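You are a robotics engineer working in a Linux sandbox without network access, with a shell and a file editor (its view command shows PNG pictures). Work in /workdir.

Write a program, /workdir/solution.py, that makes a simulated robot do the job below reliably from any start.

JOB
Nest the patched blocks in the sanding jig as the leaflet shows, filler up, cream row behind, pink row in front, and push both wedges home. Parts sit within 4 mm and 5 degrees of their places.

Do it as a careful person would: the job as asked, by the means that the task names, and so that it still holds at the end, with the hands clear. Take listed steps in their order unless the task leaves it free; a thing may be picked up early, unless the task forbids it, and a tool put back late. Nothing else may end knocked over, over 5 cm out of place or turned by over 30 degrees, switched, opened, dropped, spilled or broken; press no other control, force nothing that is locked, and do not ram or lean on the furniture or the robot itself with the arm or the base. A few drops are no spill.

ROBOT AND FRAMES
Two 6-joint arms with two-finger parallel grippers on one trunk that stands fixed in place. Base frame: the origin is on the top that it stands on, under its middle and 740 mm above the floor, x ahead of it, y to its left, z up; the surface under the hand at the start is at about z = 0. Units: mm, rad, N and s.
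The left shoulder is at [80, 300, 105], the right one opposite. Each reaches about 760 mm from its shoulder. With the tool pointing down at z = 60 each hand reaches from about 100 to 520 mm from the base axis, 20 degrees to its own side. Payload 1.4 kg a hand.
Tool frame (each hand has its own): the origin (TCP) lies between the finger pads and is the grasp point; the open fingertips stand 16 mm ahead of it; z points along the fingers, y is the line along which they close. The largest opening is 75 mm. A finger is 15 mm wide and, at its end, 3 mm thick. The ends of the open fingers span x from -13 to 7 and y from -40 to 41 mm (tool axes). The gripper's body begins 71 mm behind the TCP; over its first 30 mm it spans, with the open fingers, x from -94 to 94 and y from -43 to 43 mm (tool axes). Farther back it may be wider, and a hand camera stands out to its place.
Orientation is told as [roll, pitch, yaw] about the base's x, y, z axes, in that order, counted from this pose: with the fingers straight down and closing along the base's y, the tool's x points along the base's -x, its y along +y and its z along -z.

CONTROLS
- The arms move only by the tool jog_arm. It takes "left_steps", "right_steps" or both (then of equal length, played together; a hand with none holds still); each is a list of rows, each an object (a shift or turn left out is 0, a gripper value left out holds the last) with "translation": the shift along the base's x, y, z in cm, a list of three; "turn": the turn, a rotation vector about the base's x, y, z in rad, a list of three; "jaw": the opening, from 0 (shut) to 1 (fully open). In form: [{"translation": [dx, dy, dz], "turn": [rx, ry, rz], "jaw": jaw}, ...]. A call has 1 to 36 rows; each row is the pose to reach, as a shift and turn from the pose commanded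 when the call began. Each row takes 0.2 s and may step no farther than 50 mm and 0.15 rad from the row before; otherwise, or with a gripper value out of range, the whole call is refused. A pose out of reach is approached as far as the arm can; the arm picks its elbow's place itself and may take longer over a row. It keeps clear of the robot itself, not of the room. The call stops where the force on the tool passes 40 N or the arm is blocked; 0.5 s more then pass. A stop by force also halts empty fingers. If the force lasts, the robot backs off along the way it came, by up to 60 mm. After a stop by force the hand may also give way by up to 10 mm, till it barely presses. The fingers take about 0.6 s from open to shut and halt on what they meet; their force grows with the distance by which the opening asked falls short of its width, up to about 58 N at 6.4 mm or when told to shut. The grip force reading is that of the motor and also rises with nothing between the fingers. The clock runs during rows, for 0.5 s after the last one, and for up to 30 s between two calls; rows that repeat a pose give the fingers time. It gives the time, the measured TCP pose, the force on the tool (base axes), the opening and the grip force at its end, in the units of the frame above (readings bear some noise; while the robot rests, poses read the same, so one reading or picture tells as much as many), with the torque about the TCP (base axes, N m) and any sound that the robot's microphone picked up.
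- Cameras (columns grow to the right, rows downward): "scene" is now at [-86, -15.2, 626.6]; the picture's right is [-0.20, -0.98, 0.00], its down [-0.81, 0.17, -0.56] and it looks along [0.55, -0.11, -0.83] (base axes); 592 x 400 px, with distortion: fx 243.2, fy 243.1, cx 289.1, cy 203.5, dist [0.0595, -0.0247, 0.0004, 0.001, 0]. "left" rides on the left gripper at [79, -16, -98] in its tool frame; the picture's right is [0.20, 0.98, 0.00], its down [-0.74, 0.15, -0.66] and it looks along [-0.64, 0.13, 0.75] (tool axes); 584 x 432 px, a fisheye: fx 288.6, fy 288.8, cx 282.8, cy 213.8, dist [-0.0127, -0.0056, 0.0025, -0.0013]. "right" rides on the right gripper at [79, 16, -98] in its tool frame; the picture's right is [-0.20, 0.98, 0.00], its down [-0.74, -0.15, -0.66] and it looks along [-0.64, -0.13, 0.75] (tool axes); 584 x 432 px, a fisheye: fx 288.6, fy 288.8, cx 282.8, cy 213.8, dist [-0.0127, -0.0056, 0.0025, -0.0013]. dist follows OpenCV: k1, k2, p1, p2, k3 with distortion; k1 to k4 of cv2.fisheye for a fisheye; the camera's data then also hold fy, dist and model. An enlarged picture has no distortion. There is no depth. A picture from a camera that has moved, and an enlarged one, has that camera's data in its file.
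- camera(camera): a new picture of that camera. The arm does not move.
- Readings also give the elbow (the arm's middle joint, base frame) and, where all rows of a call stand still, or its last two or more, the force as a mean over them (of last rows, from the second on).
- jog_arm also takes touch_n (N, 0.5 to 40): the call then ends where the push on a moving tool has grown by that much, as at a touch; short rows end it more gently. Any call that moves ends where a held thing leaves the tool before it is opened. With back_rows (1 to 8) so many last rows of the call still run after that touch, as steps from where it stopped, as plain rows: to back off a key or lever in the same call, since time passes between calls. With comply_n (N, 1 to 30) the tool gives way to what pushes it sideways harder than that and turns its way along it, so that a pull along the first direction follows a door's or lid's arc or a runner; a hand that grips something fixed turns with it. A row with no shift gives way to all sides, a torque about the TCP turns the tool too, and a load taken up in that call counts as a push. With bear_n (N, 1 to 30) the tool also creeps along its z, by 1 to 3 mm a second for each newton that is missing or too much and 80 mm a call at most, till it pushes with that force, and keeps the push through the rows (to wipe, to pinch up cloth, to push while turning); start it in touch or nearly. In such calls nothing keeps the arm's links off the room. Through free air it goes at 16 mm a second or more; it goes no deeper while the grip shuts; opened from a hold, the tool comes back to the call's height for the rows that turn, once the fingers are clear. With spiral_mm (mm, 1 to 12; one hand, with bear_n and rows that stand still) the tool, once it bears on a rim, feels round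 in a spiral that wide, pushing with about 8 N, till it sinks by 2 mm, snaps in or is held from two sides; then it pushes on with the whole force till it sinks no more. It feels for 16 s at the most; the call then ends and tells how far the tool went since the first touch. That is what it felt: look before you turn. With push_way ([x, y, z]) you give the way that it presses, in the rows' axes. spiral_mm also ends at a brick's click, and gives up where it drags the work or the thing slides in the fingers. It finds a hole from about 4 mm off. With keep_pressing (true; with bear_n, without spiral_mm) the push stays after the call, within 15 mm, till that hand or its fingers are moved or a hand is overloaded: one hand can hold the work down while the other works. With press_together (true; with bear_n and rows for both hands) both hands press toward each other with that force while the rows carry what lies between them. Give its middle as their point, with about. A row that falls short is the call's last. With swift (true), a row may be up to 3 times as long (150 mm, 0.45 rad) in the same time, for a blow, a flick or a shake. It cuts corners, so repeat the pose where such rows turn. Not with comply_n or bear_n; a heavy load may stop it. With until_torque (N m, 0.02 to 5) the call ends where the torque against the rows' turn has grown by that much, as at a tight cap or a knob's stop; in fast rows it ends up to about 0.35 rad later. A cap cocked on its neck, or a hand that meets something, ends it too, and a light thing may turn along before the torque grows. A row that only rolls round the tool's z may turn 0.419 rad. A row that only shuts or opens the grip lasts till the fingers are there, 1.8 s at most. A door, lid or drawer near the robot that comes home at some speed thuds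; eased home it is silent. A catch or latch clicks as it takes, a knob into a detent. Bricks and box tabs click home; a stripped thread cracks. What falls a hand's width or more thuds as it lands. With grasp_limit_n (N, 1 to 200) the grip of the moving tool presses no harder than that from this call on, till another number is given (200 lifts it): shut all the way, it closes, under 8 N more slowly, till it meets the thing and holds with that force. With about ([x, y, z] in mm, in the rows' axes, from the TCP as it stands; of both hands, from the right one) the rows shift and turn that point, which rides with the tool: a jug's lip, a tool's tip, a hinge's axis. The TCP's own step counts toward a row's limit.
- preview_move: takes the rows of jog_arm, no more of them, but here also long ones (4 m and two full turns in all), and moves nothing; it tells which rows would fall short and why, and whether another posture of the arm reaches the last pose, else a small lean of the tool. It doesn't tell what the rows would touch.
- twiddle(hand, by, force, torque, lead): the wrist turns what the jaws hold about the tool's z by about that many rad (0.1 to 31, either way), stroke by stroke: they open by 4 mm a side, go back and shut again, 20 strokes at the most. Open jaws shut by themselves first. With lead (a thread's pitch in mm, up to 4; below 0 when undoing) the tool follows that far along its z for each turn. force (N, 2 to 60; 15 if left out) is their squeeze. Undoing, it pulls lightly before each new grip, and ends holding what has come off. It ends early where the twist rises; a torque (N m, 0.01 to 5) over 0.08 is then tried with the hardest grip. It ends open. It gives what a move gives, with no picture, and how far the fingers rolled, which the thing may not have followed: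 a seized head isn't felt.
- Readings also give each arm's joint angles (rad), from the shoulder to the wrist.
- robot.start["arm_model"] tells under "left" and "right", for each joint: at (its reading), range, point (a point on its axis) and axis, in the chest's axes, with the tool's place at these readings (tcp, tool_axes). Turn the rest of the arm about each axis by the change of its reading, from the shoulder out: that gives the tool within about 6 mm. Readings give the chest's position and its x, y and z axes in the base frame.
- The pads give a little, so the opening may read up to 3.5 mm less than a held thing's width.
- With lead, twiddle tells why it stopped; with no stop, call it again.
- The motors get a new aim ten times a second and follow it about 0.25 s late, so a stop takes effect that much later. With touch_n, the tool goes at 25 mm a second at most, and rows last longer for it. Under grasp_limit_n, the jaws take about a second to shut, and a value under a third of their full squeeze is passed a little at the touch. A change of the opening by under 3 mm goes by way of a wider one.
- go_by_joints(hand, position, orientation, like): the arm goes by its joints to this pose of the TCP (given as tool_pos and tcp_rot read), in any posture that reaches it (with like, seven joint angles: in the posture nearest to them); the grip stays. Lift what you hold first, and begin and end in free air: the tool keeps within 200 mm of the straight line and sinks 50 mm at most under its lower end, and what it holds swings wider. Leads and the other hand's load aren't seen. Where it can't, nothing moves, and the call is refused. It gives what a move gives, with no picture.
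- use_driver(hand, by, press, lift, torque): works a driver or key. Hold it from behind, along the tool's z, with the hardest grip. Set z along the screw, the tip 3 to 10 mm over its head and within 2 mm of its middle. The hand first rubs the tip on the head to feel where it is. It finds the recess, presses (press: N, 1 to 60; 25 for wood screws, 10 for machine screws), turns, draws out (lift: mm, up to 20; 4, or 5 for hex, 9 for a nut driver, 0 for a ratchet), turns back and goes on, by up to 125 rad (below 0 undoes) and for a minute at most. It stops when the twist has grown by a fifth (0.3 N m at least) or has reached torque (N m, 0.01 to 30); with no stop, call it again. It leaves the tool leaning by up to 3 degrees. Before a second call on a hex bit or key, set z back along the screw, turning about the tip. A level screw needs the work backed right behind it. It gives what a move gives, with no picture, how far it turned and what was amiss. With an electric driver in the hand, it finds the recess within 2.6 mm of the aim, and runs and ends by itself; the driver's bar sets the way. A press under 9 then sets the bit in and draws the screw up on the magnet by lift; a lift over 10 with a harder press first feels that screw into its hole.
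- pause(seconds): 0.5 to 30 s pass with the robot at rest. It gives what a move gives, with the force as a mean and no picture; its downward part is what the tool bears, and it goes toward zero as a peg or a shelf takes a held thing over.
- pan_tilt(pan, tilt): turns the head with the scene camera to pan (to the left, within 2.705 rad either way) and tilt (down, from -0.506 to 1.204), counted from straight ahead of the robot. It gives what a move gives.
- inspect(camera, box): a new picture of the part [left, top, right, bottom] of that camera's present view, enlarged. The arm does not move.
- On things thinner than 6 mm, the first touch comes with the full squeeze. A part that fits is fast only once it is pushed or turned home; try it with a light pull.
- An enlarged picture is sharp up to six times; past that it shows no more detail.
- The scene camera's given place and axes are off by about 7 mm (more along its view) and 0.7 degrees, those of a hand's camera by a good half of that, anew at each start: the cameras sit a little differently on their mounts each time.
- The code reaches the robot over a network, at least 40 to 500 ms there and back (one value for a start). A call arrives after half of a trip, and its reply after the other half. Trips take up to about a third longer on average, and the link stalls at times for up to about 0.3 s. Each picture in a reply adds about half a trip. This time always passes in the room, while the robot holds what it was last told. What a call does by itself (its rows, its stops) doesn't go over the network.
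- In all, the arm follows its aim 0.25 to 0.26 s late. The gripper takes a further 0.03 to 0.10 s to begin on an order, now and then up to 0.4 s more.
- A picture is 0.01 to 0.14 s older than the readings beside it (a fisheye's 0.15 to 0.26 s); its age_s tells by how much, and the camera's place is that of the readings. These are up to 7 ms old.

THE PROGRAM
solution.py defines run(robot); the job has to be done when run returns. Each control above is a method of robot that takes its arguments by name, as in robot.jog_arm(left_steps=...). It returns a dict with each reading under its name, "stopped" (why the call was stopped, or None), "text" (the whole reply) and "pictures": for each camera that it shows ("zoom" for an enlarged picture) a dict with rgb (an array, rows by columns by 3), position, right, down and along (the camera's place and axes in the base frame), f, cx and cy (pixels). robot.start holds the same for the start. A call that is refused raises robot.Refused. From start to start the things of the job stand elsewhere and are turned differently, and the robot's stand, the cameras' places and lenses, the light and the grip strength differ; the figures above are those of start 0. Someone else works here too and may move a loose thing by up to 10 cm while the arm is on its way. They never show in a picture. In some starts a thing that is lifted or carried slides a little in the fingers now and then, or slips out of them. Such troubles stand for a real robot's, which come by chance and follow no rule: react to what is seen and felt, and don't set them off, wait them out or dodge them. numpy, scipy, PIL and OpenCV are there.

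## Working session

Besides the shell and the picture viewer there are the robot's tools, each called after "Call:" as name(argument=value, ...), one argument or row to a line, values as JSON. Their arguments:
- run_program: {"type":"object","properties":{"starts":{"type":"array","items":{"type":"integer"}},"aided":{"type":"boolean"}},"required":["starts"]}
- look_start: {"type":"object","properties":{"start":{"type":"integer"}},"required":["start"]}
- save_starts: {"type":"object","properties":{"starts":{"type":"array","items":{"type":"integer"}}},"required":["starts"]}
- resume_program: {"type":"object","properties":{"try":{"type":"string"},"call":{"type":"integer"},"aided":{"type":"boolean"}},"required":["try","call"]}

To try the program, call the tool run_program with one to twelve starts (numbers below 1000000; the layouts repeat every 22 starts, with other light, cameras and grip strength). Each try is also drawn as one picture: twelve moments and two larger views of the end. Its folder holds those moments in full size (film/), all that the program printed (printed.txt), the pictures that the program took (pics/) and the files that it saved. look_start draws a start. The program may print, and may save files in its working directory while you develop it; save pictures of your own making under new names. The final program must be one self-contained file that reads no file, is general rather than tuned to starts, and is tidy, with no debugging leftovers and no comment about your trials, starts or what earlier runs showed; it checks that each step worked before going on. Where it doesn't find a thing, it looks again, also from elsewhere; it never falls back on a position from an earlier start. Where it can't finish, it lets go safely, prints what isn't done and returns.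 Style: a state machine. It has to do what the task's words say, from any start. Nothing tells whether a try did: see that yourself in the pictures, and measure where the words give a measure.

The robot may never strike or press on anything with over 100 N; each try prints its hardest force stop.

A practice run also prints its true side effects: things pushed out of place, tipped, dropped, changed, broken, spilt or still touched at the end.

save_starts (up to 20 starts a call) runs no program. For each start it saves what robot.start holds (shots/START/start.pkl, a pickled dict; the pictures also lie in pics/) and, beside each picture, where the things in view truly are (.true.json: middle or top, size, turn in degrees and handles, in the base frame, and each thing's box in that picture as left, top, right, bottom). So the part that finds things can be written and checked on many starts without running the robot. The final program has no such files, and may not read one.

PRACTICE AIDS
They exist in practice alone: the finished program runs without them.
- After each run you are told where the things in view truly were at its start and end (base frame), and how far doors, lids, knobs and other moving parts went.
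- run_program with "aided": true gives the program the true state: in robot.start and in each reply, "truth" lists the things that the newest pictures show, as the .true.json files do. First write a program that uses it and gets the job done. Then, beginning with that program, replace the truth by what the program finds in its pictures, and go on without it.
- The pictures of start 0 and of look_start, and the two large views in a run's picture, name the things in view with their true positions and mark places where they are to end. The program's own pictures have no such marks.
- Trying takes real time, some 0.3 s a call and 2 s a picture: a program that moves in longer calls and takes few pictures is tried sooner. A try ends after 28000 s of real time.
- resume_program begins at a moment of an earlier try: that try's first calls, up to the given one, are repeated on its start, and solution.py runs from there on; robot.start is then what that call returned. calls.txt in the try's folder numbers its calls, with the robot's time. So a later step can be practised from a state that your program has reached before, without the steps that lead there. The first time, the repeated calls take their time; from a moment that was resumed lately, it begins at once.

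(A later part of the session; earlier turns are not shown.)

Call:
run_program(
  starts=[5,6,8,9,11,12,15,16,14,17,18,19],
)

```text
start 5: the program ran to its end; ended at 795 s after 347 calls; force stops 0; side effects: none; picture: runs/017_start5/film.png
truly, at the start (base frame, mm): patched cream block middle [194.0, 69.0, 16.0], turned -87.0 degrees; patched cream block middle [128.0, -423.0, 16.0], turned 106.0 degrees; patched cream block middle [317.0, 252.0, 16.0], turned 85.0 degrees; patched cream block middle [331.0, -382.0, 16.0], turned -83.0 degrees; patched cream block middle [405.0, 130.0, 16.0], turned 91.0 degrees; patched cream block middle [495.0, -548.0, 16.0], turned -73.0 degrees; patched pink block middle [232.0, -446.0, 16.0], turned -99.0 degrees; patched pink block middle [210.0, 210.0, 16.0], turned 57.0 degrees; patched pink block middle [260.0, -562.0, 16.0], turned -75.0 degrees; patched pink block middle [290.0, 90.0, 16.0], turned 118.0 degrees; patched pink block middle [445.0, -438.0, 16.0], turned 74.0 degrees; patched pink block middle [473.0, 263.0, 16.0], turned -109.0 degrees; clamp bar middle [238.0, -163.0, 10.0], turned 76.0 degrees; clamp bar middle [115.0, -73.0, 10.0], turned 92.0 degrees; red wedge middle [536.0, 100.0, 12.0], turned -130.0 degrees; red wedge middle [612.0, -363.0, 12.0], turned -164.0 degrees
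truly, at the end (base frame, mm): patched cream block middle [462.0, -265.0, 34.0], turned -90.0 degrees; patched cream block middle [462.0, -216.0, 34.0], turned 90.0 degrees; patched cream block middle [462.0, -66.0, 34.0], turned -90.0 degrees; patched cream block middle [462.0, -166.0, 34.0], turned -90.0 degrees; patched cream block middle [462.0, -15.0, 34.0], turned 90.0 degrees; patched cream block middle [462.0, -116.0, 34.0], turned 90.0 degrees; patched pink block middle [406.0, -264.0, 34.0], turned -90.0 degrees; patched pink block middle [406.0, -64.0, 34.0], turned -90.0 degrees; patched pink block middle [406.0, -215.0, 34.0], turned 90.0 degrees; patched pink block middle [406.0, -113.0, 34.0], turned 90.0 degrees; patched pink block middle [406.0, -165.0, 34.0], turned -90.0 degrees; patched pink block middle [406.0, -15.0, 34.0], turned 90.0 degrees; clamp bar middle [378.0, -139.0, 28.0], turned 90.0 degrees; clamp bar middle [434.0, -141.0, 28.0], turned 90.0 degrees; red wedge middle [349.0, -213.0, 30.0], turned -90.0 degrees; red wedge middle [349.0, -43.0, 30.0], turned -90.0 degrees
done: all parts sit in their places
calls 348 real 1321 cpu 121

start 6: the program ran to its end; ended at 852 s after 354 calls; force stops 0; side effects: none; picture: runs/017_start6/film.png
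truly, at the start (base frame, mm): patched cream block middle [173.0, 227.0, 16.0], turned -76.0 degrees; patched cream block middle [169.0, -379.0, 16.0], turned 71.0 degrees; patched cream block middle [350.0, 349.0, 16.0], turned -123.0 degrees; patched cream block middle [344.0, -285.0, 16.0], turned -101.0 degrees; patched cream block middle [413.0, 243.0, 16.0], turned 86.0 degrees; patched cream block middle [484.0, -443.0, 16.0], turned -103.0 degrees; patched pink block middle [251.0, -367.0, 16.0], turned -106.0 degrees; patched pink block middle [256.0, 388.0, 16.0], turned 65.0 degrees; patched pink block middle [368.0, -445.0, 16.0], turned 38.0 degrees; patched pink block middle [244.0, 230.0, 16.0], turned 103.0 degrees; patched pink block middle [460.0, -276.0, 16.0], turned 73.0 degrees; patched pink block middle [441.0, 398.0, 16.0], turned -81.0 degrees; clamp bar middle [181.0, -60.0, 10.0], turned -99.0 degrees; clamp bar middle [266.0, -72.0, 10.0], turned -95.0 degrees; red wedge middle [572.0, 238.0, 12.0], turned -103.0 degrees; red wedge middle [594.0, -378.0, 12.0], turned 156.0 degrees
truly, at the end (base frame, mm): patched cream block middle [462.0, 36.0, 34.0], turned -90.0 degrees; patched cream block middle [462.0, -165.0, 34.0], turned -90.0 degrees; patched cream block middle [462.0, -15.0, 34.0], turned 90.0 degrees; patched cream block middle [462.0, -64.0, 34.0], turned -90.0 degrees; patched cream block middle [462.0, 85.0, 34.0], turned 90.0 degrees; patched cream block middle [462.0, -116.0, 34.0], turned 90.0 degrees; patched pink block middle [406.0, -64.0, 34.0], turned -90.0 degrees; patched pink block middle [406.0, 36.0, 34.0], turned -90.0 degrees; patched pink block middle [406.0, -165.0, 34.0], turned -90.0 degrees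; patched pink block middle [406.0, -14.0, 34.0], turned 90.0 degrees; patched pink block middle [406.0, -116.0, 34.0], turned 90.0 degrees; patched pink block middle [406.0, 85.0, 34.0], turned 90.0 degrees; clamp bar middle [378.0, -40.0, 28.0], turned -90.0 degrees; clamp bar middle [434.0, -40.0, 28.0], turned -90.0 degrees; red wedge middle [349.0, -112.0, 30.0], turned -90.0 degrees; red wedge middle [349.0, 57.0, 30.0], turned -90.0 degrees
done: all parts sit in their places
calls 355 real 1394 cpu 132

start 8: the program ran to its end; ended at 842 s after 406 calls; force stops 0; side effects: none; picture: runs/017_start8/film.png
truly, at the start (base frame, mm): patched cream block middle [194.0, 394.0, 16.0], turned -113.0 degrees; patched cream block middle [237.0, -217.0, 16.0], turned 94.0 degrees; patched cream block middle [325.0, 560.0, 16.0], turned -109.0 degrees; patched cream block middle [342.0, -82.0, 16.0], turned -68.0 degrees; patched cream block middle [421.0, 403.0, 16.0], turned 103.0 degrees; patched cream block middle [496.0, -252.0, 16.0], turned -78.0 degrees; patched pink block middle [160.0, -91.0, 16.0], turned 154.0 degrees; patched pink block middle [172.0, 533.0, 16.0], turned 49.0 degrees; patched pink block middle [319.0, -217.0, 16.0], turned -62.0 degrees; patched pink block middle [324.0, 407.0, 16.0], turned 81.0 degrees; patched pink block middle [465.0, -136.0, 16.0], turned 88.0 degrees; patched pink block middle [461.0, 590.0, 16.0], turned -3.0 degrees; clamp bar middle [204.0, 157.0, 10.0], turned 87.0 degrees; clamp bar middle [267.0, 142.0, 10.0], turned -94.0 degrees; red wedge middle [509.0, 458.0, 12.0], turned -65.0 degrees; red wedge middle [548.0, -72.0, 12.0], turned -104.0 degrees
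truly, at the end (base frame, mm): patched cream block middle [462.0, 235.0, 34.0], turned -90.0 degrees; patched cream block middle [462.0, 84.0, 34.0], turned 90.0 degrees; patched cream block middle [462.0, 284.0, 34.0], turned 90.0 degrees; patched cream block middle [462.0, 135.0, 34.0], turned -90.0 degrees; patched cream block middle [462.0, 185.0, 34.0], turned 90.0 degrees; patched cream block middle [462.0, 35.0, 34.0], turned -90.0 degrees; patched pink block middle [406.0, 285.0, 34.0], turned 90.0 degrees; patched pink block middle [406.0, 236.0, 34.0], turned -90.0 degrees; patched pink block middle [406.0, 35.0, 34.0], turned -90.0 degrees; patched pink block middle [406.0, 187.0, 34.0], turned 90.0 degrees; patched pink block middle [406.0, 84.0, 34.0], turned 90.0 degrees; patched pink block middle [406.0, 134.0, 34.0], turned -90.0 degrees; clamp bar middle [434.0, 161.0, 28.0], turned -90.0 degrees; clamp bar middle [378.0, 160.0, 28.0], turned 90.0 degrees; red wedge middle [349.0, 87.0, 30.0], turned -90.0 degrees; red wedge middle [349.0, 258.0, 30.0], turned -90.0 degrees
seat: the front bar doesn't go in
approach: the wedge is not where it was
done: all parts sit in their places
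calls 407 real 1484 cpu 159

start 9: the program ran to its end; ended at 502 s after 286 calls; force stops 0; side effects: none; picture: runs/017_start9/film.png
truly, at the start (base frame, mm): patched cream block middle [156.0, 255.0, 16.0], turned -86.0 degrees; patched cream block middle [231.0, -324.0, 16.0], turned 67.0 degrees; patched cream block middle [253.0, 325.0, 16.0], turned -104.0 degrees; patched cream block middle [347.0, -209.0, 16.0], turned -65.0 degrees; patched cream block middle [429.0, 307.0, 16.0], turned 81.0 degrees; patched cream block middle [521.0, -259.0, 16.0], turned -79.0 degrees; patched pink block middle [227.0, -197.0, 16.0], turned -107.0 degrees; patched pink block middle [151.0, 434.0, 16.0], turned 99.0 degrees; patched pink block middle [306.0, -358.0, 16.0], turned -78.0 degrees; patched pink block middle [348.0, 307.0, 16.0], turned 123.0 degrees; patched pink block middle [456.0, -206.0, 16.0], turned 85.0 degrees; patched pink block middle [500.0, 469.0, 16.0], turned -77.0 degrees; clamp bar middle [234.0, 42.0, 10.0], turned -85.0 degrees; clamp bar middle [152.0, -143.0, 10.0], turned -88.0 degrees; red wedge middle [515.0, 293.0, 12.0], turned -74.0 degrees; red wedge middle [529.0, -114.0, 12.0], turned -95.0 degrees
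truly, at the end (base frame, mm): patched cream block middle [462.0, 35.0, 34.0], turned -90.0 degrees; patched cream block middle [460.0, -67.0, 34.0], turned -90.0 degrees; patched cream block middle [462.0, 183.0, 34.0], turned 90.0 degrees; patched cream block middle [462.0, -15.0, 34.0], turned 90.0 degrees; patched cream block middle [460.0, 134.0, 34.0], turned -90.0 degrees; patched cream block middle [521.0, -259.0, 16.0], turned -79.0 degrees; patched pink block middle [227.0, -197.0, 16.0], turned -107.0 degrees; patched pink block middle [151.0, 434.0, 16.0], turned 99.0 degrees; patched pink block middle [306.0, -358.0, 16.0], turned -78.0 degrees; patched pink block middle [348.0, 307.0, 16.0], turned 123.0 degrees; patched pink block middle [456.0, -206.0, 16.0], turned 85.0 degrees; patched pink block middle [500.0, 469.0, 16.0], turned -77.0 degrees; clamp bar middle [234.0, 42.0, 10.0], turned -85.0 degrees; clamp bar middle [432.0, 61.0, 28.0], turned -90.0 degrees; red wedge middle [515.0, 293.0, 12.0], turned -74.0 degrees; red wedge middle [529.0, -114.0, 12.0], turned -95.0 degrees
approach: the cream block is not where it was
choose: no part in sight can be brought to be the cream block 3 from the left
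choose: no part in sight can be brought to be the cream block 3 from the left
choose: no part in sight can be brought to be the cream block 3 from the left
choose: no part in sight can be brought to be the cream block 3 from the left
choose: no part in sight can be brought to be the cream block 3 from the left
choose: no part in sight can be brought to be the cream block 3 from the left
choose: no part in sight can be brought to be the cream block 3 from the left
choose: no part in sight can be brought to be the cream block 3 from the left
choose: no part in sight can be brought to be the cream block 3 from the left
choose: no part in sight can be brought to be the cream block 3 from the left
not done: cream block 6 from the left, cream block 3 from the left, pink block 6 from the left, pink block 5 from the left, pink block 1 from the left, pink block 2 from the left, pink block 3 from the left, pink block 4 from the left, front bar, left wedge, right wedge
calls 287 real 937 cpu 114

start 11: the program ran to its end; ended at 862 s after 367 calls; force stops 0; side effects: none; picture: runs/017_start11/film.png
truly, at the start (base frame, mm): patched cream block middle [217.0, 544.0, 16.0], turned -88.0 degrees; patched cream block middle [230.0, -147.0, 16.0], turned 53.0 degrees; patched cream block middle [314.0, 666.0, 16.0], turned -103.0 degrees; patched cream block middle [339.0, 5.0, 16.0], turned -67.0 degrees; patched cream block middle [435.0, 548.0, 16.0], turned 80.0 degrees; patched cream block middle [456.0, -127.0, 16.0], turned -91.0 degrees; patched pink block middle [134.0, 62.0, 16.0], turned 179.0 degrees; patched pink block middle [222.0, 650.0, 16.0], turned 120.0 degrees; patched pink block middle [355.0, -164.0, 16.0], turned -30.0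 degrees; patched pink block middle [315.0, 543.0, 16.0], turned 127.0 degrees; patched pink block middle [416.0, -10.0, 16.0], turned 77.0 degrees; patched pink block middle [442.0, 691.0, 16.0], turned 14.0 degrees; clamp bar middle [132.0, 451.0, 10.0], turned 91.0 degrees; clamp bar middle [231.0, 258.0, 10.0], turned -99.0 degrees; red wedge middle [547.0, 545.0, 12.0], turned -126.0 degrees; red wedge middle [491.0, -18.0, 12.0], turned -92.0 degrees
truly, at the end (base frame, mm): patched cream block middle [462.0, 384.0, 34.0], turned 90.0 degrees; patched cream block middle [462.0, 184.0, 34.0], turned 90.0 degrees; patched cream block middle [462.0, 335.0, 34.0], turned -90.0 degrees; patched cream block middle [462.0, 234.0, 34.0], turned -90.0 degrees; patched cream block middle [462.0, 135.0, 34.0], turned -90.0 degrees; patched cream block middle [462.0, 283.0, 34.0], turned 90.0 degrees; patched pink block middle [406.0, 234.0, 34.0], turned -90.0 degrees; patched pink block middle [406.0, 285.0, 34.0], turned 90.0 degrees; patched pink block middle [406.0, 385.0, 34.0], turned 90.0 degrees; patched pink block middle [406.0, 335.0, 34.0], turned -90.0 degrees; patched pink block middle [406.0, 185.0, 34.0], turned 90.0 degrees; patched pink block middle [406.0, 135.0, 34.0], turned -90.0 degrees; clamp bar middle [378.0, 261.0, 28.0], turned 90.0 degrees; clamp bar middle [434.0, 261.0, 28.0], turned 90.0 degrees; red wedge middle [349.0, 358.0, 30.0], turned -90.0 degrees; red wedge middle [349.0, 187.0, 30.0], turned -90.0 degrees
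carry: the right arm has no free way
done: all parts sit in their places
calls 368 real 1377 cpu 143

start 12: the program ran to its end; ended at 871 s after 462 calls; force stops 0; side effects: none; picture: runs/017_start12/film.png
truly, at the start (base frame, mm): patched cream block middle [210.0, 316.0, 16.0], turned -65.0 degrees; patched cream block middle [222.0, -354.0, 16.0], turned 55.0 degrees; patched cream block middle [360.0, 502.0, 16.0], turned -91.0 degrees; patched cream block middle [355.0, -224.0, 16.0], turned -73.0 degrees; patched cream block middle [409.0, 313.0, 16.0], turned 94.0 degrees; patched cream block middle [441.0, -375.0, 16.0], turned -89.0 degrees; patched pink block middle [201.0, -234.0, 16.0], turned -102.0 degrees; patched pink block middle [197.0, 466.0, 16.0], turned 96.0 degrees; patched pink block middle [331.0, -359.0, 16.0], turned -66.0 degrees; patched pink block middle [344.0, 310.0, 16.0], turned 88.0 degrees; patched pink block middle [429.0, -205.0, 16.0], turned 106.0 degrees; patched pink block middle [497.0, 458.0, 16.0], turned -46.0 degrees; clamp bar middle [198.0, 77.0, 10.0], turned -90.0 degrees; clamp bar middle [260.0, 24.0, 10.0], turned -98.0 degrees; red wedge middle [516.0, 334.0, 12.0], turned -90.0 degrees; red wedge middle [507.0, -187.0, 12.0], turned -80.0 degrees
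truly, at the end (base frame, mm): patched cream block middle [462.0, 185.0, 34.0], turned 90.0 degrees; patched cream block middle [462.0, -64.0, 34.0], turned -90.0 degrees; patched cream block middle [462.0, 85.0, 34.0], turned 90.0 degrees; patched cream block middle [462.0, 35.0, 34.0], turned -90.0 degrees; patched cream block middle [462.0, 136.0, 34.0], turned -90.0 degrees; patched cream block middle [462.0, -15.0, 34.0], turned 90.0 degrees; patched pink block middle [406.0, 35.0, 34.0], turned -90.0 degrees; patched pink block middle [406.0, 185.0, 34.0], turned 90.0 degrees; patched pink block middle [406.0, -16.0, 34.0], turned 90.0 degrees; patched pink block middle [406.0, 85.0, 34.0], turned 90.0 degrees; patched pink block middle [406.0, -65.0, 34.0], turned -90.0 degrees; patched pink block middle [406.0, 136.0, 34.0], turned -90.0 degrees; clamp bar middle [378.0, 61.0, 28.0], turned -90.0 degrees; clamp bar middle [434.0, 61.0, 28.0], turned -90.0 degrees; red wedge middle [349.0, 158.0, 30.0], turned -90.0 degrees; red wedge middle [349.0, -13.0, 30.0], turned -90.0 degrees
push: the bar is not where it was
done: all parts sit in their places
calls 463 real 1543 cpu 155

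start 15: the program ran to its end; ended at 2046 s after 798 calls; force stops 0; side effects: none; picture: runs/017_start15/film.png
truly, at the start (base frame, mm): patched cream block middle [474.0, 445.0, 16.0], turned 36.0 degrees; patched cream block middle [89.0, 70.0, 16.0], turned 57.0 degrees; patched cream block middle [229.0, -51.0, 16.0], turned -124.0 degrees; patched cream block middle [666.0, 289.0, 16.0], turned 54.0 degrees; patched cream block middle [260.0, -223.0, 16.0], turned -156.0 degrees; patched pink block middle [138.0, 3.0, 16.0], turned -151.0 degrees; patched pink block middle [613.0, 496.0, 16.0], turned 73.0 degrees; patched pink block middle [70.0, -86.0, 16.0], turned -112.0 degrees; patched pink block middle [648.0, 373.0, 16.0], turned 50.0 degrees; patched pink block middle [343.0, -131.0, 16.0], turned -152.0 degrees; patched pink block middle [790.0, 376.0, 16.0], turned -133.0 degrees; clamp bar middle [247.0, 310.0, 10.0], turned 33.0 degrees; clamp bar middle [306.0, 222.0, 10.0], turned -131.0 degrees; red wedge middle [771.0, 228.0, 12.0], turned -111.0 degrees; red wedge middle [396.0, -238.0, 12.0], turned 72.0 degrees; leaflet middle [671.0, -108.0, 133.0], turned -131.0 degrees
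truly, at the end (base frame, mm): patched cream block middle [599.0, 157.0, 34.0], turned 45.0 degrees; patched cream block middle [564.0, 123.0, 34.0], turned -135.0 degrees; patched cream block middle [529.0, 88.0, 34.0], turned 45.0 degrees; patched cream block middle [493.0, 52.0, 34.0], turned -135.0 degrees; patched cream block middle [456.0, 15.0, 34.0], turned 45.0 degrees; patched cream block middle [421.0, -19.0, 34.0], turned -135.0 degrees; patched pink block middle [488.0, 126.0, 34.0], turned 45.0 degrees; patched pink block middle [559.0, 197.0, 34.0], turned 45.0 degrees; patched pink block middle [452.0, 91.0, 34.0], turned -136.0 degrees; patched pink block middle [416.0, 55.0, 34.0], turned 45.0 degrees; patched pink block middle [381.0, 21.0, 34.0], turned -135.0 degrees; patched pink block middle [524.0, 162.0, 34.0], turned -135.0 degrees; clamp bar middle [450.0, 129.0, 28.0], turned 45.0 degrees; clamp bar middle [490.0, 89.0, 28.0], turned -135.0 degrees; red wedge middle [823.0, 280.0, 12.0], turned -156.0 degrees; red wedge middle [499.0, 217.0, 30.0], turned -135.0 degrees
approach: the bar is not where it was
carry: the left arm was stopped: stopped in row 16 (left hand): the held thing left the tool; the commanded pose is now the measured one
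choose: no part in sight can be brought to be the right wedge
choose: no part in sight can be brought to be the right wedge
choose: no part in sight can be brought to be the right wedge
choose: no part in sight can be brought to be the right wedge
choose: no part in sight can be brought to be the right wedge
choose: no part in sight can be brought to be the right wedge
choose: no part in sight can be brought to be the right wedge
choose: no part in sight can be brought to be the right wedge
choose: no part in sight can be brought to be the right wedge
choose: no part in sight can be brought to be the right wedge
not done: right wedge
calls 799 real 3066 cpu 516

start 16: the program ran to its end; ended at 3051 s after 965 calls; force stops 0; side effects: none; picture: runs/017_start16/film.png
truly, at the start (base frame, mm): patched cream block middle [526.0, 422.0, 16.0], turned -126.0 degrees; patched cream block middle [48.0, -82.0, 16.0], turned 44.0 degrees; patched cream block middle [742.0, 461.0, 16.0], turned -149.0 degrees; patched cream block middle [232.0, -38.0, 16.0], turned -120.0 degrees; patched cream block middle [685.0, 305.0, 16.0], turned 61.0 degrees; patched cream block middle [325.0, -251.0, 16.0], turned -39.0 degrees; patched pink block middle [132.0, -4.0, 16.0], turned -131.0 degrees; patched pink block middle [633.0, 518.0, 16.0], turned 72.0 degrees; patched pink block middle [182.0, -147.0, 16.0], turned -69.0 degrees; patched pink block middle [599.0, 331.0, 16.0], turned 51.0 degrees; patched pink block middle [335.0, -138.0, 16.0], turned 54.0 degrees; patched pink block middle [829.0, 353.0, 16.0], turned 148.0 degrees; clamp bar middle [329.0, 259.0, 10.0], turned -136.0 degrees; clamp bar middle [257.0, 336.0, 10.0], turned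 -139.0 degrees; red wedge middle [727.0, 186.0, 12.0], turned -109.0 degrees; red wedge middle [402.0, -179.0, 12.0], turned -137.0 degrees
truly, at the end (base frame, mm): patched cream block middle [493.0, 52.0, 34.0], turned -135.0 degrees; patched cream block middle [563.0, 122.0, 34.0], turned -135.0 degrees; patched cream block middle [421.0, -19.0, 34.0], turned -135.0 degrees; patched cream block middle [598.0, 157.0, 34.0], turned 45.0 degrees; patched cream block middle [267.0, -84.0, 18.0], turned -133.0 degrees; patched cream block middle [456.0, 15.0, 34.0], turned 45.0 degrees; patched pink block middle [132.0, -4.0, 16.0], turned -131.0 degrees; patched pink block middle [496.0, 476.0, 16.0], turned 14.0 degrees; patched pink block middle [182.0, -147.0, 16.0], turned -69.0 degrees; patched pink block middle [473.0, 600.0, 16.0], turned 15.0 degrees; patched pink block middle [335.0, -138.0, 16.0], turned 54.0 degrees; patched pink block middle [833.0, 353.0, 16.0], turned 149.0 degrees; clamp bar middle [329.0, 259.0, 10.0], turned -136.0 degrees; clamp bar middle [489.0, 90.0, 28.0], turned 45.0 degrees; red wedge middle [74.0, 108.0, 12.0], turned -14.0 degrees; red wedge middle [402.0, -179.0, 12.0], turned -137.0 degrees
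approach: the pink block is not where it was
grasp: the left arm was stopped: stopped in row 8 (left hand): the held thing left the tool; the commanded pose is now the measured one
grasp: the right arm was stopped: stopped in row 8 (right hand): the held thing left the tool; the commanded pose is now the measured one
choose: no part in sight can be brought to be the cream block 3 from the left
choose: no part in sight can be brought to be the cream block 3 from the left
choose: no part in sight can be brought to be the cream block 3 from the left
choose: no part in sight can be brought to be the cream block 3 from the left
choose: no part in sight can be brought to be the cream block 3 from the left
choose: no part in sight can be brought to be the cream block 3 from the left
choose: no part in sight can be brought to be the cream block 3 from the left
choose: no part in sight can be brought to be the cream block 3 from the left
choose: no part in sight can be brought to be the cream block 3 from the left
choose: no part in sight can be brought to be the cream block 3 from the left
not done: cream block 3 from the left, pink block 6 from the left, pink block 5 from the left, pink block 1 from the left, pink block 2 from the left, pink block 3 from the left, pink block 4 from the left, front bar, left wedge, right wedge
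calls 966 real 4044 cpu 884

start 14: the program ran to its end; ended at 853 s after 396 calls; force stops 0; side effects: none; picture: runs/017_start14/film.png
truly, at the start (base frame, mm): patched cream block middle [264.0, 529.0, 16.0], turned -99.0 degrees; patched cream block middle [126.0, -105.0, 16.0], turned 44.0 degrees; patched cream block middle [330.0, 674.0, 16.0], turned -116.0 degrees; patched cream block middle [337.0, 10.0, 16.0], turned -75.0 degrees; patched cream block middle [448.0, 526.0, 16.0], turned 102.0 degrees; patched cream block middle [509.0, -155.0, 16.0], turned 160.0 degrees; patched pink block middle [251.0, 8.0, 16.0], turned 83.0 degrees; patched pink block middle [231.0, 684.0, 16.0], turned 78.0 degrees; patched pink block middle [291.0, -164.0, 16.0], turned -46.0 degrees; patched pink block middle [331.0, 553.0, 16.0], turned -102.0 degrees; patched pink block middle [420.0, 1.0, 16.0], turned 96.0 degrees; patched pink block middle [439.0, 633.0, 16.0], turned 46.0 degrees; clamp bar middle [180.0, 223.0, 10.0], turned -84.0 degrees; clamp bar middle [241.0, 249.0, 10.0], turned -91.0 degrees; red wedge middle [537.0, 565.0, 12.0], turned -110.0 degrees; red wedge middle [555.0, -27.0, 12.0], turned -62.0 degrees
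truly, at the end (base frame, mm): patched cream block middle [462.0, 233.0, 34.0], turned -90.0 degrees; patched cream block middle [462.0, 335.0, 34.0], turned -90.0 degrees; patched cream block middle [462.0, 184.0, 34.0], turned 90.0 degrees; patched cream block middle [462.0, 135.0, 34.0], turned -90.0 degrees; patched cream block middle [462.0, 384.0, 34.0], turned 90.0 degrees; patched cream block middle [462.0, 284.0, 34.0], turned 90.0 degrees; patched pink block middle [406.0, 234.0, 34.0], turned -90.0 degrees; patched pink block middle [406.0, 285.0, 34.0], turned 90.0 degrees; patched pink block middle [406.0, 136.0, 34.0], turned -90.0 degrees; patched pink block middle [406.0, 335.0, 34.0], turned -90.0 degrees; patched pink block middle [406.0, 185.0, 34.0], turned 90.0 degrees; patched pink block middle [406.0, 384.0, 34.0], turned 90.0 degrees; clamp bar middle [378.0, 260.0, 28.0], turned -90.0 degrees; clamp bar middle [434.0, 259.0, 28.0], turned 90.0 degrees; red wedge middle [349.0, 358.0, 30.0], turned -90.0 degrees; red wedge middle [349.0, 188.0, 30.0], turned -90.0 degrees
grasp: the right arm was stopped: stopped in row 8 (right hand): the held thing left the tool; the commanded pose is now the measured one
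grasp: the left arm was stopped: stopped in row 8 (left hand): the held thing left the tool; the commanded pose is now the measured one
approach: the cream block is not where it was
done: all parts sit in their places
calls 397 real 1392 cpu 157

start 17: the program ran to its end; ended at 927 s after 398 calls; force stops 0; side effects: none; picture: runs/017_start17/film.png
truly, at the start (base frame, mm): patched cream block middle [244.0, 327.0, 16.0], turned -52.0 degrees; patched cream block middle [217.0, -316.0, 16.0], turned 19.0 degrees; patched cream block middle [337.0, 457.0, 16.0], turned 179.0 degrees; patched cream block middle [337.0, -196.0, 16.0], turned -76.0 degrees; patched cream block middle [446.0, 342.0, 16.0], turned -117.0 degrees; patched cream block middle [428.0, -319.0, 16.0], turned -97.0 degrees; patched pink block middle [202.0, -225.0, 16.0], turned -93.0 degrees; patched pink block middle [174.0, 447.0, 16.0], turned 175.0 degrees; patched pink block middle [335.0, -365.0, 16.0], turned -44.0 degrees; patched pink block middle [344.0, 295.0, 16.0], turned 118.0 degrees; patched pink block middle [418.0, -201.0, 16.0], turned 92.0 degrees; patched pink block middle [481.0, 446.0, 16.0], turned -6.0 degrees; clamp bar middle [166.0, 18.0, 10.0], turned -105.0 degrees; clamp bar middle [251.0, 73.0, 10.0], turned -90.0 degrees; red wedge middle [547.0, 343.0, 12.0], turned -85.0 degrees; red wedge middle [520.0, -153.0, 12.0], turned -75.0 degrees
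truly, at the end (base frame, mm): patched cream block middle [462.0, 135.0, 34.0], turned -90.0 degrees; patched cream block middle [462.0, 33.0, 34.0], turned -90.0 degrees; patched cream block middle [462.0, 184.0, 34.0], turned 90.0 degrees; patched cream block middle [462.0, -16.0, 34.0], turned 90.0 degrees; patched cream block middle [462.0, 85.0, 34.0], turned 90.0 degrees; patched cream block middle [462.0, -65.0, 34.0], turned -90.0 degrees; patched pink block middle [406.0, 36.0, 34.0], turned -90.0 degrees; patched pink block middle [406.0, 184.0, 34.0], turned 90.0 degrees; patched pink block middle [406.0, -15.0, 34.0], turned 90.0 degrees; patched pink block middle [406.0, 86.0, 34.0], turned 90.0 degrees; patched pink block middle [406.0, -65.0, 34.0], turned -90.0 degrees; patched pink block middle [406.0, 135.0, 34.0], turned -90.0 degrees; clamp bar middle [434.0, 59.0, 28.0], turned -90.0 degrees; clamp bar middle [378.0, 61.0, 28.0], turned -90.0 degrees; red wedge middle [349.0, 157.0, 30.0], turned -90.0 degrees; red wedge middle [349.0, -14.0, 30.0], turned -90.0 degrees
grasp: the left arm was stopped: stopped in row 8 (left hand): the held thing left the tool; the commanded pose is now the measured one
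grasp: the left arm was stopped: stopped in row 8 (left hand): the held thing left the tool; the commanded pose is now the measured one
done: all parts sit in their places
calls 399 real 1461 cpu 137

start 18: the program ran to its end; ended at 755 s after 347 calls; force stops 0; side effects: none; picture: runs/017_start18/film.png
truly, at the start (base frame, mm): patched cream block middle [239.0, 156.0, 16.0], turned -64.0 degrees; patched cream block middle [154.0, -434.0, 16.0], turned 50.0 degrees; patched cream block middle [363.0, 390.0, 16.0], turned -90.0 degrees; patched cream block middle [333.0, -314.0, 16.0], turned -78.0 degrees; patched cream block middle [417.0, 212.0, 16.0], turned 93.0 degrees; patched cream block middle [519.0, -447.0, 16.0], turned -82.0 degrees; patched pink block middle [269.0, -293.0, 16.0], turned -85.0 degrees; patched pink block middle [169.0, 325.0, 16.0], turned 114.0 degrees; patched pink block middle [382.0, -427.0, 16.0], turned -17.0 degrees; patched pink block middle [302.0, 275.0, 16.0], turned 147.0 degrees; patched pink block middle [423.0, -293.0, 16.0], turned 101.0 degrees; patched pink block middle [501.0, 380.0, 16.0], turned -87.0 degrees; clamp bar middle [113.0, 33.0, 10.0], turned 88.0 degrees; clamp bar middle [191.0, -170.0, 10.0], turned 89.0 degrees; red wedge middle [520.0, 256.0, 12.0], turned -174.0 degrees; red wedge middle [491.0, -321.0, 12.0], turned -86.0 degrees
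truly, at the end (base frame, mm): patched cream block middle [462.0, -67.0, 34.0], turned -90.0 degrees; patched cream block middle [462.0, -116.0, 34.0], turned 90.0 degrees; patched cream block middle [462.0, 34.0, 34.0], turned -90.0 degrees; patched cream block middle [462.0, -165.0, 34.0], turned -90.0 degrees; patched cream block middle [462.0, 84.0, 34.0], turned 90.0 degrees; patched cream block middle [462.0, -15.0, 34.0], turned 90.0 degrees; patched pink block middle [406.0, -164.0, 34.0], turned -90.0 degrees; patched pink block middle [406.0, 36.0, 34.0], turned -90.0 degrees; patched pink block middle [406.0, -115.0, 34.0], turned 90.0 degrees; patched pink block middle [406.0, 85.0, 34.0], turned 90.0 degrees; patched pink block middle [406.0, -65.0, 34.0], turned -90.0 degrees; patched pink block middle [406.0, -14.0, 34.0], turned 90.0 degrees; clamp bar middle [434.0, -40.0, 28.0], turned 90.0 degrees; clamp bar middle [378.0, -40.0, 28.0], turned 90.0 degrees; red wedge middle [349.0, -112.0, 30.0], turned -90.0 degrees; red wedge middle [349.0, 57.0, 30.0], turned -90.0 degrees
done: all parts sit in their places
calls 348 real 1288 cpu 118

start 19: the program ran to its end; ended at 1492 s after 674 calls; force stops 0; side effects: none; picture: runs/017_start19/film.png
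truly, at the start (base frame, mm): patched cream block middle [120.0, -40.0, 16.0], turned -21.0 degrees; patched cream block middle [437.0, -471.0, 16.0], turned 136.0 degrees; patched cream block middle [139.0, 122.0, 16.0], turned -89.0 degrees; patched cream block middle [585.0, -321.0, 16.0], turned -27.0 degrees; patched cream block middle [303.0, 112.0, 16.0], turned 141.0 degrees; patched cream block middle [775.0, -375.0, 16.0], turned -47.0 degrees; patched pink block middle [525.0, -371.0, 16.0], turned -67.0 degrees; patched pink block middle [43.0, 79.0, 16.0], turned 140.0 degrees; patched pink block middle [231.0, 64.0, 16.0], turned 148.0 degrees; patched pink block middle [687.0, -313.0, 16.0], turned 145.0 degrees; patched pink block middle [255.0, 234.0, 16.0], turned -17.0 degrees; clamp bar middle [285.0, -294.0, 10.0], turned -32.0 degrees; clamp bar middle [320.0, -170.0, 10.0], turned -44.0 degrees; red wedge middle [410.0, 175.0, 12.0], turned -72.0 degrees; red wedge middle [727.0, -216.0, 12.0], turned -53.0 degrees; leaflet middle [724.0, 53.0, 133.0], turned -51.0 degrees
truly, at the end (base frame, mm): patched cream block middle [443.0, -2.0, 34.0], turned -45.0 degrees; patched cream block middle [585.0, -143.0, 34.0], turned -45.0 degrees; patched cream block middle [514.0, -73.0, 34.0], turned -45.0 degrees; patched cream block middle [550.0, -109.0, 34.0], turned 135.0 degrees; patched cream block middle [408.0, 33.0, 34.0], turned 135.0 degrees; patched cream block middle [480.0, -38.0, 34.0], turned 135.0 degrees; patched pink block middle [510.0, -148.0, 34.0], turned 135.0 degrees; patched pink block middle [475.0, -113.0, 34.0], turned -45.0 degrees; patched pink block middle [438.0, -75.0, 34.0], turned 135.0 degrees; patched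 pink block middle [545.0, -183.0, 34.0], turned -45.0 degrees; patched pink block middle [368.0, -6.0, 34.0], turned 135.0 degrees; patched pink block middle [403.0, -41.0, 34.0], turned -45.0 degrees; clamp bar middle [436.0, -114.0, 28.0], turned 135.0 degrees; clamp bar middle [477.0, -76.0, 28.0], turned 135.0 degrees; red wedge middle [348.0, -66.0, 30.0], turned -45.0 degrees; red wedge middle [468.0, -186.0, 31.0], turned -45.0 degrees
grasp: the right arm doesn't reach
done: all parts sit in their places
calls 675 real 2288 cpu 296
```

```bash
cd /workdir && grep -n "PLAN\|TROUBLE\|SEAT\|entry\|PRESSED\|INSPECT" runs/017_start9/trace.txt | cut -c1-170 | head -40
```

```text
43:[30] PLAN middle bar approach left bar [-328.35 -203.13   91.81] [-47.5  -0.   90. ] 36 [ -1.34 449.88  24.78  -0.2    0.    -0.17] [ -0.54 448.75  42.78  -1.02   0.  
72:[51] SEAT 1 0 [ 2.19 -1.85  5.57  1.62 -0.75 -0.46]
84:[60] SEAT 2 0 [ 0.01 -0.55 -0.61 -0.    0.03  0.06]
92:[63] PLAN cream block 1 from the left approach left cream [-226.56  265.53 -104.02] [-18.   124.65  90.  ] 51.80 [  0.14 205.03  38.88  -1.95   0.     0.09] [ -0.26 42
110:[73] entry [ 1.5 -0.   0. ] [-2. -4. -0.] 3.50
117:[76] SEAT 1 0 [-0.07 -0.44  3.45  0.31  0.36 -0.03]
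126:[79] PLAN cream block 2 from the left approach left cream [-50.72 247.43  81.05] [-18.    75.35 -90.  ] 51.80 [  0.04 379.77  38.88  -1.76  -0.     0.09] [ -0.38 444.
146:[90] entry [ 2. -8. -0.] [-1.5 -0.  -0. ] 3.50
154:[93] SEAT 1 0 [ 0.07 -2.19  2.73  0.13  0.42 -0.15]
164:[96] PLAN cream block 6 from the left approach right cream [-249.33 -383.83   67.03] [ -18.   -124.65  -90.  ] 51.80 [ -0.11 186.41  39.26   1.28   0.     0.26] [  0.
184:[108] entry [2. 0. 0.] [-1.5  0.5 -0. ] 3.50
191:[111] SEAT 1 0 [-0.01  0.64  3.03 -0.18  0.41  0.34]
200:[114] PLAN cream block 5 from the left approach right cream [-133.52 -268.94  -65.42] [-18.   -75.35  90.  ] 51.80 [  0.31 314.2   39.14   1.7   -0.     0.44] [  0.61
206:[117] TROUBLE the cream block is not where it was
233:[131] PLAN cream block 5 from the left approach right cream [-188.22 -319.74  -64.53] [-18.   -75.35  90.  ] 51.80 [  0.19 248.13  39.31  -1.31   0.    -0.52] [  0.6 
252:[141] entry [1.5 1.5 0. ] [-2.   0.5 -0. ] 3.50
260:[144] SEAT 1 0 [-0.61 -0.43  4.39  0.28  0.51  0.4 ]
267:[147] SEAT 1 1 [-0.45 -0.12  0.99  0.09  0.54  0.21]
277:[150] PLAN None approach right cream [-324.    195.7   -86.46] [-350.  -35.  -90.] 51.80 [  1.38 560.59  31.81   0.26  -0.    -0.52] [  1.32 329.76  31.81   0.26  -0.
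302:[164] PLAN cream block 4 from the left approach left cream [-349.3   -37.04  -90.49] [-18.   -26.05 -90.  ] 51.80 [ -1.27 279.58  39.48  -0.3    0.    -0.26] [ -0.55 
323:[176] entry [1.5 6.5 0. ] [-2. -0. -0.] 3.50
333:[179] SEAT 1 0 [ 0.22  1.34  1.   -0.36  0.22  0.17]
345:[182] TROUBLE no part in sight can be brought to be the cream block 3 from the left
370:[194] TROUBLE no part in sight can be brought to be the cream block 3 from the left
393:[204] TROUBLE no part in sight can be brought to be the cream block 3 from the left
416:[214] TROUBLE no part in sight can be brought to be the cream block 3 from the left
439:[224] TROUBLE no part in sight can be brought to be the cream block 3 from the left
462:[234] TROUBLE no part in sight can be brought to be the cream block 3 from the left
485:[244] TROUBLE no part in sight can be brought to be the cream block 3 from the left
508:[254] TROUBLE no part in sight can be brought to be the cream block 3 from the left
531:[264] TROUBLE no part in sight can be brought to be the cream block 3 from the left
554:[274] TROUBLE no part in sight can be brought to be the cream block 3 from the left
584:[286] INSPECT [(-2.5, -0.3, -0.0), (-0.2, -0.8, -0.2), (-2.1, -1.0, 0.1), (-2.3, -2.7, 0.1), (-0.2, -1.0, 0.1), (-0.3, -0.4, -0.2)]
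```

```bash
cd /workdir && grep "PLAN\|TROUBLE" runs/017_start15/trace.txt | cut -c1-260 | head -32
```

```text
[30] PLAN None slide left pink [-247.3   373.89  118.18] [  0.31 601.84  30.29   1.62  -0.52  -0.  ] [  0.43 518.72  30.29   1.51  -0.52  -0.  ] [-333.18  323.38  130.99]
[49] PLAN None slide left pink [-135.32  311.96   94.72] [  0.09 609.2   30.29   1.62  -0.52   0.  ] [  0.15 508.84  30.29   1.56  -0.52  -0.  ] [-197.23  246.28  159.58]
[64] PLAN None slide left cream [-62.97 265.7   98.78] [ -0.05 623.29  29.1    1.62  -0.7   -0.  ] [  0.06 538.64  29.1    1.51  -0.7   -0.  ] [-160.75  246.58  111.6 ]
[79] PLAN None approach left pink [-218.39  254.11   96.28] [-420.  175.   90.] 51.80 [  0.2  485.94  32.05   0.7    0.    -0.35] [  0.58 331.76  32.05   0.21   0.    -0.35]
[93] PLAN None slide left cream [-147.48  428.91 -107.3 ] [  0.26 702.    37.53   1.58  -0.96  -0.  ] [  0.26 607.02  37.53   1.57  -0.96  -0.  ] [-184.93  351.24  -84.36]
[108] PLAN None approach left cream [-192.91  351.13 -106.57] [-420.  280. -120.] 51.80 [  0.26 578.21  31.49   0.24  -0.    -0.61] [  0.64 432.95  31.49  -0.38  -0.    -0.61]
[122] PLAN None slide left wedge [ 53.8  296.18 -66.19] [ -0.17 673.37  32.34   1.66  -0.79  -0.  ] [ -0.11 660.18  32.34   1.59  -0.79  -0.  ] [ 49.49 318.04 -98.08]
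[137] PLAN None slide left wedge [ 45.   320.38 -83.03] [ -0.13 669.09  28.34   1.64  -0.79  -0.  ] [ -0.06 671.04  28.34   1.58  -0.79  -0.  ] [  47.21  342.55 -114.92]
[152] PLAN None approach left cream [-162.74  249.34  100.67] [-245.  210.   90.] 51.80 [  0.1  514.42  31.81   0.87   0.    -0.52] [  0.19 432.65  31.81   0.6    0.    -0.52]
[167] PLAN None slide left pink [-37.04 414.69 -87.89] [  0.07 720.67  32.49   1.62  -1.05  -0.  ] [  0.12 703.01  32.49   1.57  -1.05  -0.  ] [ -63.35  427.   -116.64]
[182] PLAN None slide left pink [-67.75 423.4  -89.34] [  0.11 706.45  33.53   1.62  -0.96  -0.  ] [  0.16 691.26  33.53   1.57  -0.96   0.  ] [ -93.74  436.37 -118.09]
[197] PLAN None approach left cream [-246.79  209.75   90.44] [-105. -385.    0.] 51.80 [  0.2  434.55  31.78   0.6   -0.    -0.17] [ -1.33 443.63  31.78   0.54  -0.    -0.17]
[211] PLAN None slide left pink [-98.58 433.41 -91.75] [  0.17 716.71  36.49   1.61  -1.05  -0.  ] [  0.3  663.93  36.49   1.48  -1.05  -0.  ] [-198.21  439.32 -100.96]
[226] PLAN None approach left cream [-309.38  240.     80.47] [-350.  210.  120.] 51.80 [  0.36 430.29  31.78   0.26  -0.    -0.17] [  0.42 388.2   31.78   0.89   0.    -0.17]
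[241] PLAN None approach left pink [-335.6   324.26  118.57] [-245.  210.   90.] 51.80 [  0.47 499.34  32.05   0.81   0.    -0.35] [  0.19 434.12  32.05   0.59   0.    -0.35]
[255] PLAN None slide left pink [-195.19  435.95  -91.23] [  0.31 686.8   34.48   1.59  -0.87  -0.  ] [  0.32 591.98  34.48   1.58  -0.87  -0.  ] [-250.48  368.84 -135.87]
[270] PLAN None slide left wedge [ 47.5  348.37 -98.64] [ -0.08 680.06  27.48   1.63  -0.87  -0.  ] [ -0.05 682.15  27.48   1.59  -0.87  -0.  ] [  48.96  358.91 -115.16]
[285] PLAN None slide left wedge [  50.18  360.83 -104.4 ] [ -0.06 683.43  27.48   1.61  -0.87  -0.  ] [ -0.03 687.53  27.48   1.58  -0.87  -0.  ] [  52.01  367.78 -116.98]
[300] PLAN middle bar approach left bar [-270.81  -36.27   93.54] [-47.5   0.  -90. ] 36 [ -0.28 248.38  24.76   1.13  -0.     0.26] [ -0.45 466.55  42.76  -1.91  -0.     0.26]
[302] TROUBLE the bar is not where it was
[314] PLAN middle bar approach left bar [-221.81  -61.69   91.49] [-47.5   0.   90. ] 36 [ -0.45 281.69  24.76  -1.88   0.     0.26] [ -0.45 466.55  42.76  -1.91  -0.     0.26]
[343] PLAN cream block 1 from the left approach left cream [-350.73  209.36  119.88] [-18.   124.65  90.  ] 51.80 [  0.42 386.02  38.5   -2.25  -0.     0.61] [ -0.26 544.19  56.5   -2.1   -0.     0.61]
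[358] PLAN None approach left cream [-316.9  -297.69  101.69] [-315. -280.   90.] 51.80 [ -1.46 218.4   32.05  -0.69  -0.    -0.35] [ -1.39 210.17  32.05  -0.97  -0.    -0.35]
[372] PLAN cream block 2 from the left approach left cream [-315.4  -279.4    90.05] [-18.    75.35 -90.  ] 51.80 [ -1.37 207.98  38.88   2.16  -0.     0.52] [ -0.34 519.99  56.88  -2.01  -0.     0.52]
[388] PLAN cream block 6 from the left approach right cream [  11.34 -383.58 -111.28] [ -18.   -124.65  -90.  ] 51.80 [  0.42 207.34  39.28  -0.    -0.    -0.17] [  0.68 454.51  57.28   0.1    0.    -0.17]
[405] PLAN cream block 5 from the left approach right cream [-105.06 -384.21   -0.94] [-18.   -75.35  90.  ] 51.80 [  1.   200.68  39.55  -1.8   -0.    -0.35] [  0.69 505.12  57.55   0.09   0.    -0.35]
[420] PLAN cream block 4 from the left approach right cream [-132.57 -283.9   -79.52] [-18.   -26.05 -90.  ] 51.80 [  1.01 300.32  39.31  -0.04  -0.    -0.52] [  0.7  552.45  57.31   0.08   0.    -0.52]
[441] PLAN None approach left cream [-420.79  279.84 -119.57] [-280.  105.  120.] 51.80 [  0.64 437.85  31.45  -0.36  -0.    -0.09] [  0.12 334.1   31.45  -1.95  -0.    -0.09]
[457] PLAN cream block 3 from the left approach left cream [-281.34  103.38  119.82] [-18.    24.85  90.  ] 51.80 [  0.1  329.37  38.88  -1.93   0.     0.52] [ -0.43 501.7   56.88  -1.93  -0.     0.52]
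[482] PLAN pink block 6 from the left approach right pink [   5.55 -260.2  -106.78] [ -74.   -124.65  -90.  ] 51.80 [  0.57 324.17  39.28  -0.08  -0.    -0.17] [  0.81 452.21  57.28  -0.02   0.    -0.17]
[503] PLAN pink block 5 from the left approach left pink [-420.46  173.69   90.05] [-74.   -75.35  90.  ] 51.80 [  0.58 334.76  39.48   0.2    0.    -0.26] [ -0.6  421.48  57.48   1.38   0.    -0.26]
[523] PLAN pink block 1 from the left approach left pink [-245.51  209.31   90.19] [-74.   124.65  90.  ] 51.80 [  0.19 431.8   39.31   0.6    0.    -0.52] [ -0.2  495.71  57.31   0.99   0.    -0.52]
```

```bash
cd /workdir && grep "PLAN\|TROUBLE" runs/017_start16/trace.txt | cut -c1-230 | head -60
```

```text
[30] PLAN None approach left cream [-256.58  261.04  -80.63] [-385.  245. -120.] 51.80 [  0.25 483.61  31.98   0.7   -0.    -0.26] [  0.5  416.99  31.98  -0.25   0.    -0.26]
[46] PLAN None slide left pink [-248.62  403.55  116.42] [  0.32 647.21  29.1    1.61  -0.7   -0.  ] [  0.35 543.25  29.1    1.58  -0.7    0.  ] [-281.86  319.63 -178.72]
[61] PLAN None approach left pink [-140.52  247.07   95.64] [-315.  245.   30.] 51.80 [  0.04 539.18  31.81   0.83   0.    -0.52] [  0.36 439.94  31.81  -0.62  -0.    -0.52]
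[75] PLAN None slide left cream [-60.96 290.68 105.7 ] [ -0.03 657.73  29.1    1.61  -0.7   -0.  ] [ -0.01 594.51  29.1    1.59  -0.7   -0.  ] [-112.45  270.08   73.14]
[90] PLAN None slide left cream [-113.48  258.46  106.11] [ -0.01 593.64  30.29   1.62  -0.52  -0.  ] [  0.04 537.42  30.29   1.56  -0.52  -0.  ] [-170.69  240.49  110.59]
[105] PLAN None slide left wedge [ 52.6  235.45 -63.78] [ -0.2  656.42  33.1    1.6   -0.7   -0.  ] [ -0.36 651.16  33.1    1.76  -0.7   -0.  ] [ 78.95 138.88 -33.28]
[121] PLAN None slide left wedge [ 68.64 192.82 -39.3 ] [ -0.32 684.06  31.48  -1.49   0.87  -0.  ] [ -0.27 699.52  31.48  -1.54   0.87  -0.  ] [ 56.08 210.73 -17.16]
[138] PLAN None slide left wedge [ 60.89 202.96 -32.84] [ -0.3  686.04  32.34   1.65  -0.79   0.  ] [ -0.15 668.23  32.34   1.5   -0.79  -0.  ] [-12.98 261.05 -12.8 ]
[154] PLAN None approach left cream [-170.54  241.61  106.75] [ -70. -280.  -90.] 51.80 [  0.08 516.89  31.99   0.99   0.    -0.44] [ -1.05 446.31  31.99  -1.31  -0.    -0.44]
[169] PLAN None slide left wedge [ -3.49 276.7  -30.58] [ -0.04 678.13  32.34   1.54  -0.79  -0.  ] [ -0.1  619.53  32.34   1.6   -0.79  -0.  ] [ -4.7  218.92  17.98]
[185] PLAN None slide left wedge [-10.9  217.97   2.31] [ -0.21 659.69  29.1    1.64  -0.7    0.  ] [ -0.06 615.82  29.1    1.49  -0.7    0.  ] [-97.87 241.41  28.46]
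[200] PLAN None approach left wedge [-96.57 264.17   3.4 ] [-350. -280.   30.] 37.70 [  0.03 590.95  25.49  -0.76  -0.    -0.79] [ -1.45 185.19  25.49   1.18  -0.    -0.79]
[216] PLAN None approach left pink [-315.07  244.52   30.3 ] [-420.  350.   60.] 51.80 [  0.35 440.9   32.05  -0.62   0.    -0.35] [  0.62 511.29  32.05  -0.37   0.    -0.35]
[219] TROUBLE the pink block is not where it was
[231] PLAN None approach left pink [-303.34  319.77  118.5 ] [-315.  280.   60.] 51.80 [  0.38 515.05  31.99   0.9    0.    -0.44] [  0.38 471.51  31.99  -0.12   0.    -0.44]
[245] PLAN None approach left pink [-242.85  265.56   29.79] [-420.  350.   60.] 51.80 [  0.24 492.39  31.99  -0.51   0.    -0.44] [  0.62 510.44  31.99  -0.37   0.    -0.44]
[260] PLAN None slide left cream [-131.51  440.84 -104.21] [  0.21 728.04  36.49   1.59  -1.05  -0.  ] [  0.24 644.79  36.49   1.56  -1.05  -0.  ] [-192.91  392.01 -139.07]
[275] PLAN None approach left cream [-183.64  381.26 -104.11] [  35. -455.  120.] 51.80 [  0.24 618.54  30.49   0.29  -0.    -0.79] [ -1.29 604.22  30.49  -0.55  -0.    -0.79]
[290] PLAN None slide left pink [   6.62  426.56 -166.17] [  0.06 738.64  32.91   1.58  -1.31   0.  ] [  0.04 754.97  32.91   1.59  -1.31   0.  ] [  16.55  432.4  -148.86]
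[306] PLAN None slide left pink [   6.61  426.55 -166.13] [  0.06 738.63  32.91   1.58  -1.31   0.  ] [  0.04 754.97  32.91   1.59  -1.31   0.  ] [  16.52  432.39 -148.82]
[322] PLAN None slide left pink [   7.87  427.3  -165.93] [  0.06 740.03  32.91   1.58  -1.31  -0.  ] [  0.04 756.42  32.91   1.59  -1.31  -0.  ] [  17.77  433.18 -148.62]
[338] PLAN None slide left pink [   8.42  427.61 -165.6 ] [  0.06 740.64  32.91   1.58  -1.31   0.  ] [  0.04 757.1   32.91   1.59  -1.31   0.  ] [  18.28  433.54 -148.29]
[355] PLAN middle bar approach left bar [-386.38    9.7    85.5 ] [-47.5   0.  -90. ] 36 [  0.19 206.53  24.76   0.51  -0.     0.26] [ -0.46 480.9   42.76  -1.91  -0.     0.26]
[376] PLAN None slide left pink [   9.95  428.21 -164.85] [  0.08 757.06  33.91  -1.58   1.31  -0.  ] [  0.21 718.21  33.91  -1.72   1.31  -0.  ] [ -86.71  453.84 -164.85]
[392] PLAN cream block 1 from the left approach left cream [-138.92 -272.64  -74.62] [-18.   124.65  90.  ] 51.80 [ -1.08 376.76  38.5    2.13  -0.     0.61] [ -0.27 558.29  56.5   -2.09  -0.     0.61]
[408] PLAN None approach right cream [-238.11 -434.04   88.82] [-175. -280.   90.] 51.80 [  1.61 220.55  31.63  -0.86   0.     0.17] [  1.1  318.29  31.63  -0.32   0.     0.17]
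[425] PLAN cream block 2 from the left approach left cream [-174.5  -280.32   90.03] [-18.    75.35 -90.  ] 51.80 [ -1.12 345.8   38.88   1.9    0.     0.52] [ -0.35 534.27  56.88  -2.01  -0.     0.52]
[433] TROUBLE the left arm was stopped: stopped in row 8 (left hand): the held thing left the tool; the commanded pose is now the measured one
[444] PLAN cream block 2 from the left approach left cream [-180.64 -274.95  110.44] [-18.    75.35 -90.  ] 51.80 [ -1.12 335.71  38.88   2.25   0.     0.52] [ -0.35 534.27  56.88  -2.01  -0.     0.52]
[460] PLAN cream block 6 from the left approach right cream [  35.48 -455.62  120.07] [ -18.   -124.65  -90.  ] 51.80 [  0.08 168.33  39.28  -1.92   0.    -0.17] [  0.65 456.73  57.28   0.12   0.    -0.17]
[477] PLAN cream block 5 from the left approach right cream [  77.4  -357.84    5.84] [-18.   -75.35  90.  ] 51.80 [  0.19 268.47  39.49  -0.88  -0.    -0.44] [  0.67 506.32  57.49   0.11   0.    -0.44]
[492] PLAN cream block 4 from the left approach right cream [ -71.21 -280.9   -89.78] [-18.   -26.05 -90.  ] 51.80 [  0.77 295.94  38.99   0.02  -0.    -0.61] [  0.68 553.66  56.99   0.1    0.    -0.61]
[498] TROUBLE the right arm was stopped: stopped in row 8 (right hand): the held thing left the tool; the commanded pose is now the measured one
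[538] PLAN None approach left cream [-385.57  244.   -119.79] [-140. -280. -120.] 51.80 [  0.5  417.83  31.45  -0.24  -0.    -0.09] [ -1.12 380.5   31.45   1.37   0.    -0.09]
[552] PLAN cream block 4 from the left approach right cream [-141.05 -279.85 -120.3 ] [-18.   -26.05 -90.  ] 51.80 [  1.01 305.44  38.99  -0.76  -0.    -0.61] [  0.68 553.66  56.99   0.1    0.    -0.61]
[571] TROUBLE no part in sight can be brought to be the cream block 3 from the left
[611] TROUBLE no part in sight can be brought to be the cream block 3 from the left
[650] TROUBLE no part in sight can be brought to be the cream block 3 from the left
[689] TROUBLE no part in sight can be brought to be the cream block 3 from the left
[728] TROUBLE no part in sight can be brought to be the cream block 3 from the left
[767] TROUBLE no part in sight can be brought to be the cream block 3 from the left
[806] TROUBLE no part in sight can be brought to be the cream block 3 from the left
[845] TROUBLE no part in sight can be brought to be the cream block 3 from the left
[884] TROUBLE no part in sight can be brought to be the cream block 3 from the left
[923] TROUBLE no part in sight can be brought to be the cream block 3 from the left
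```

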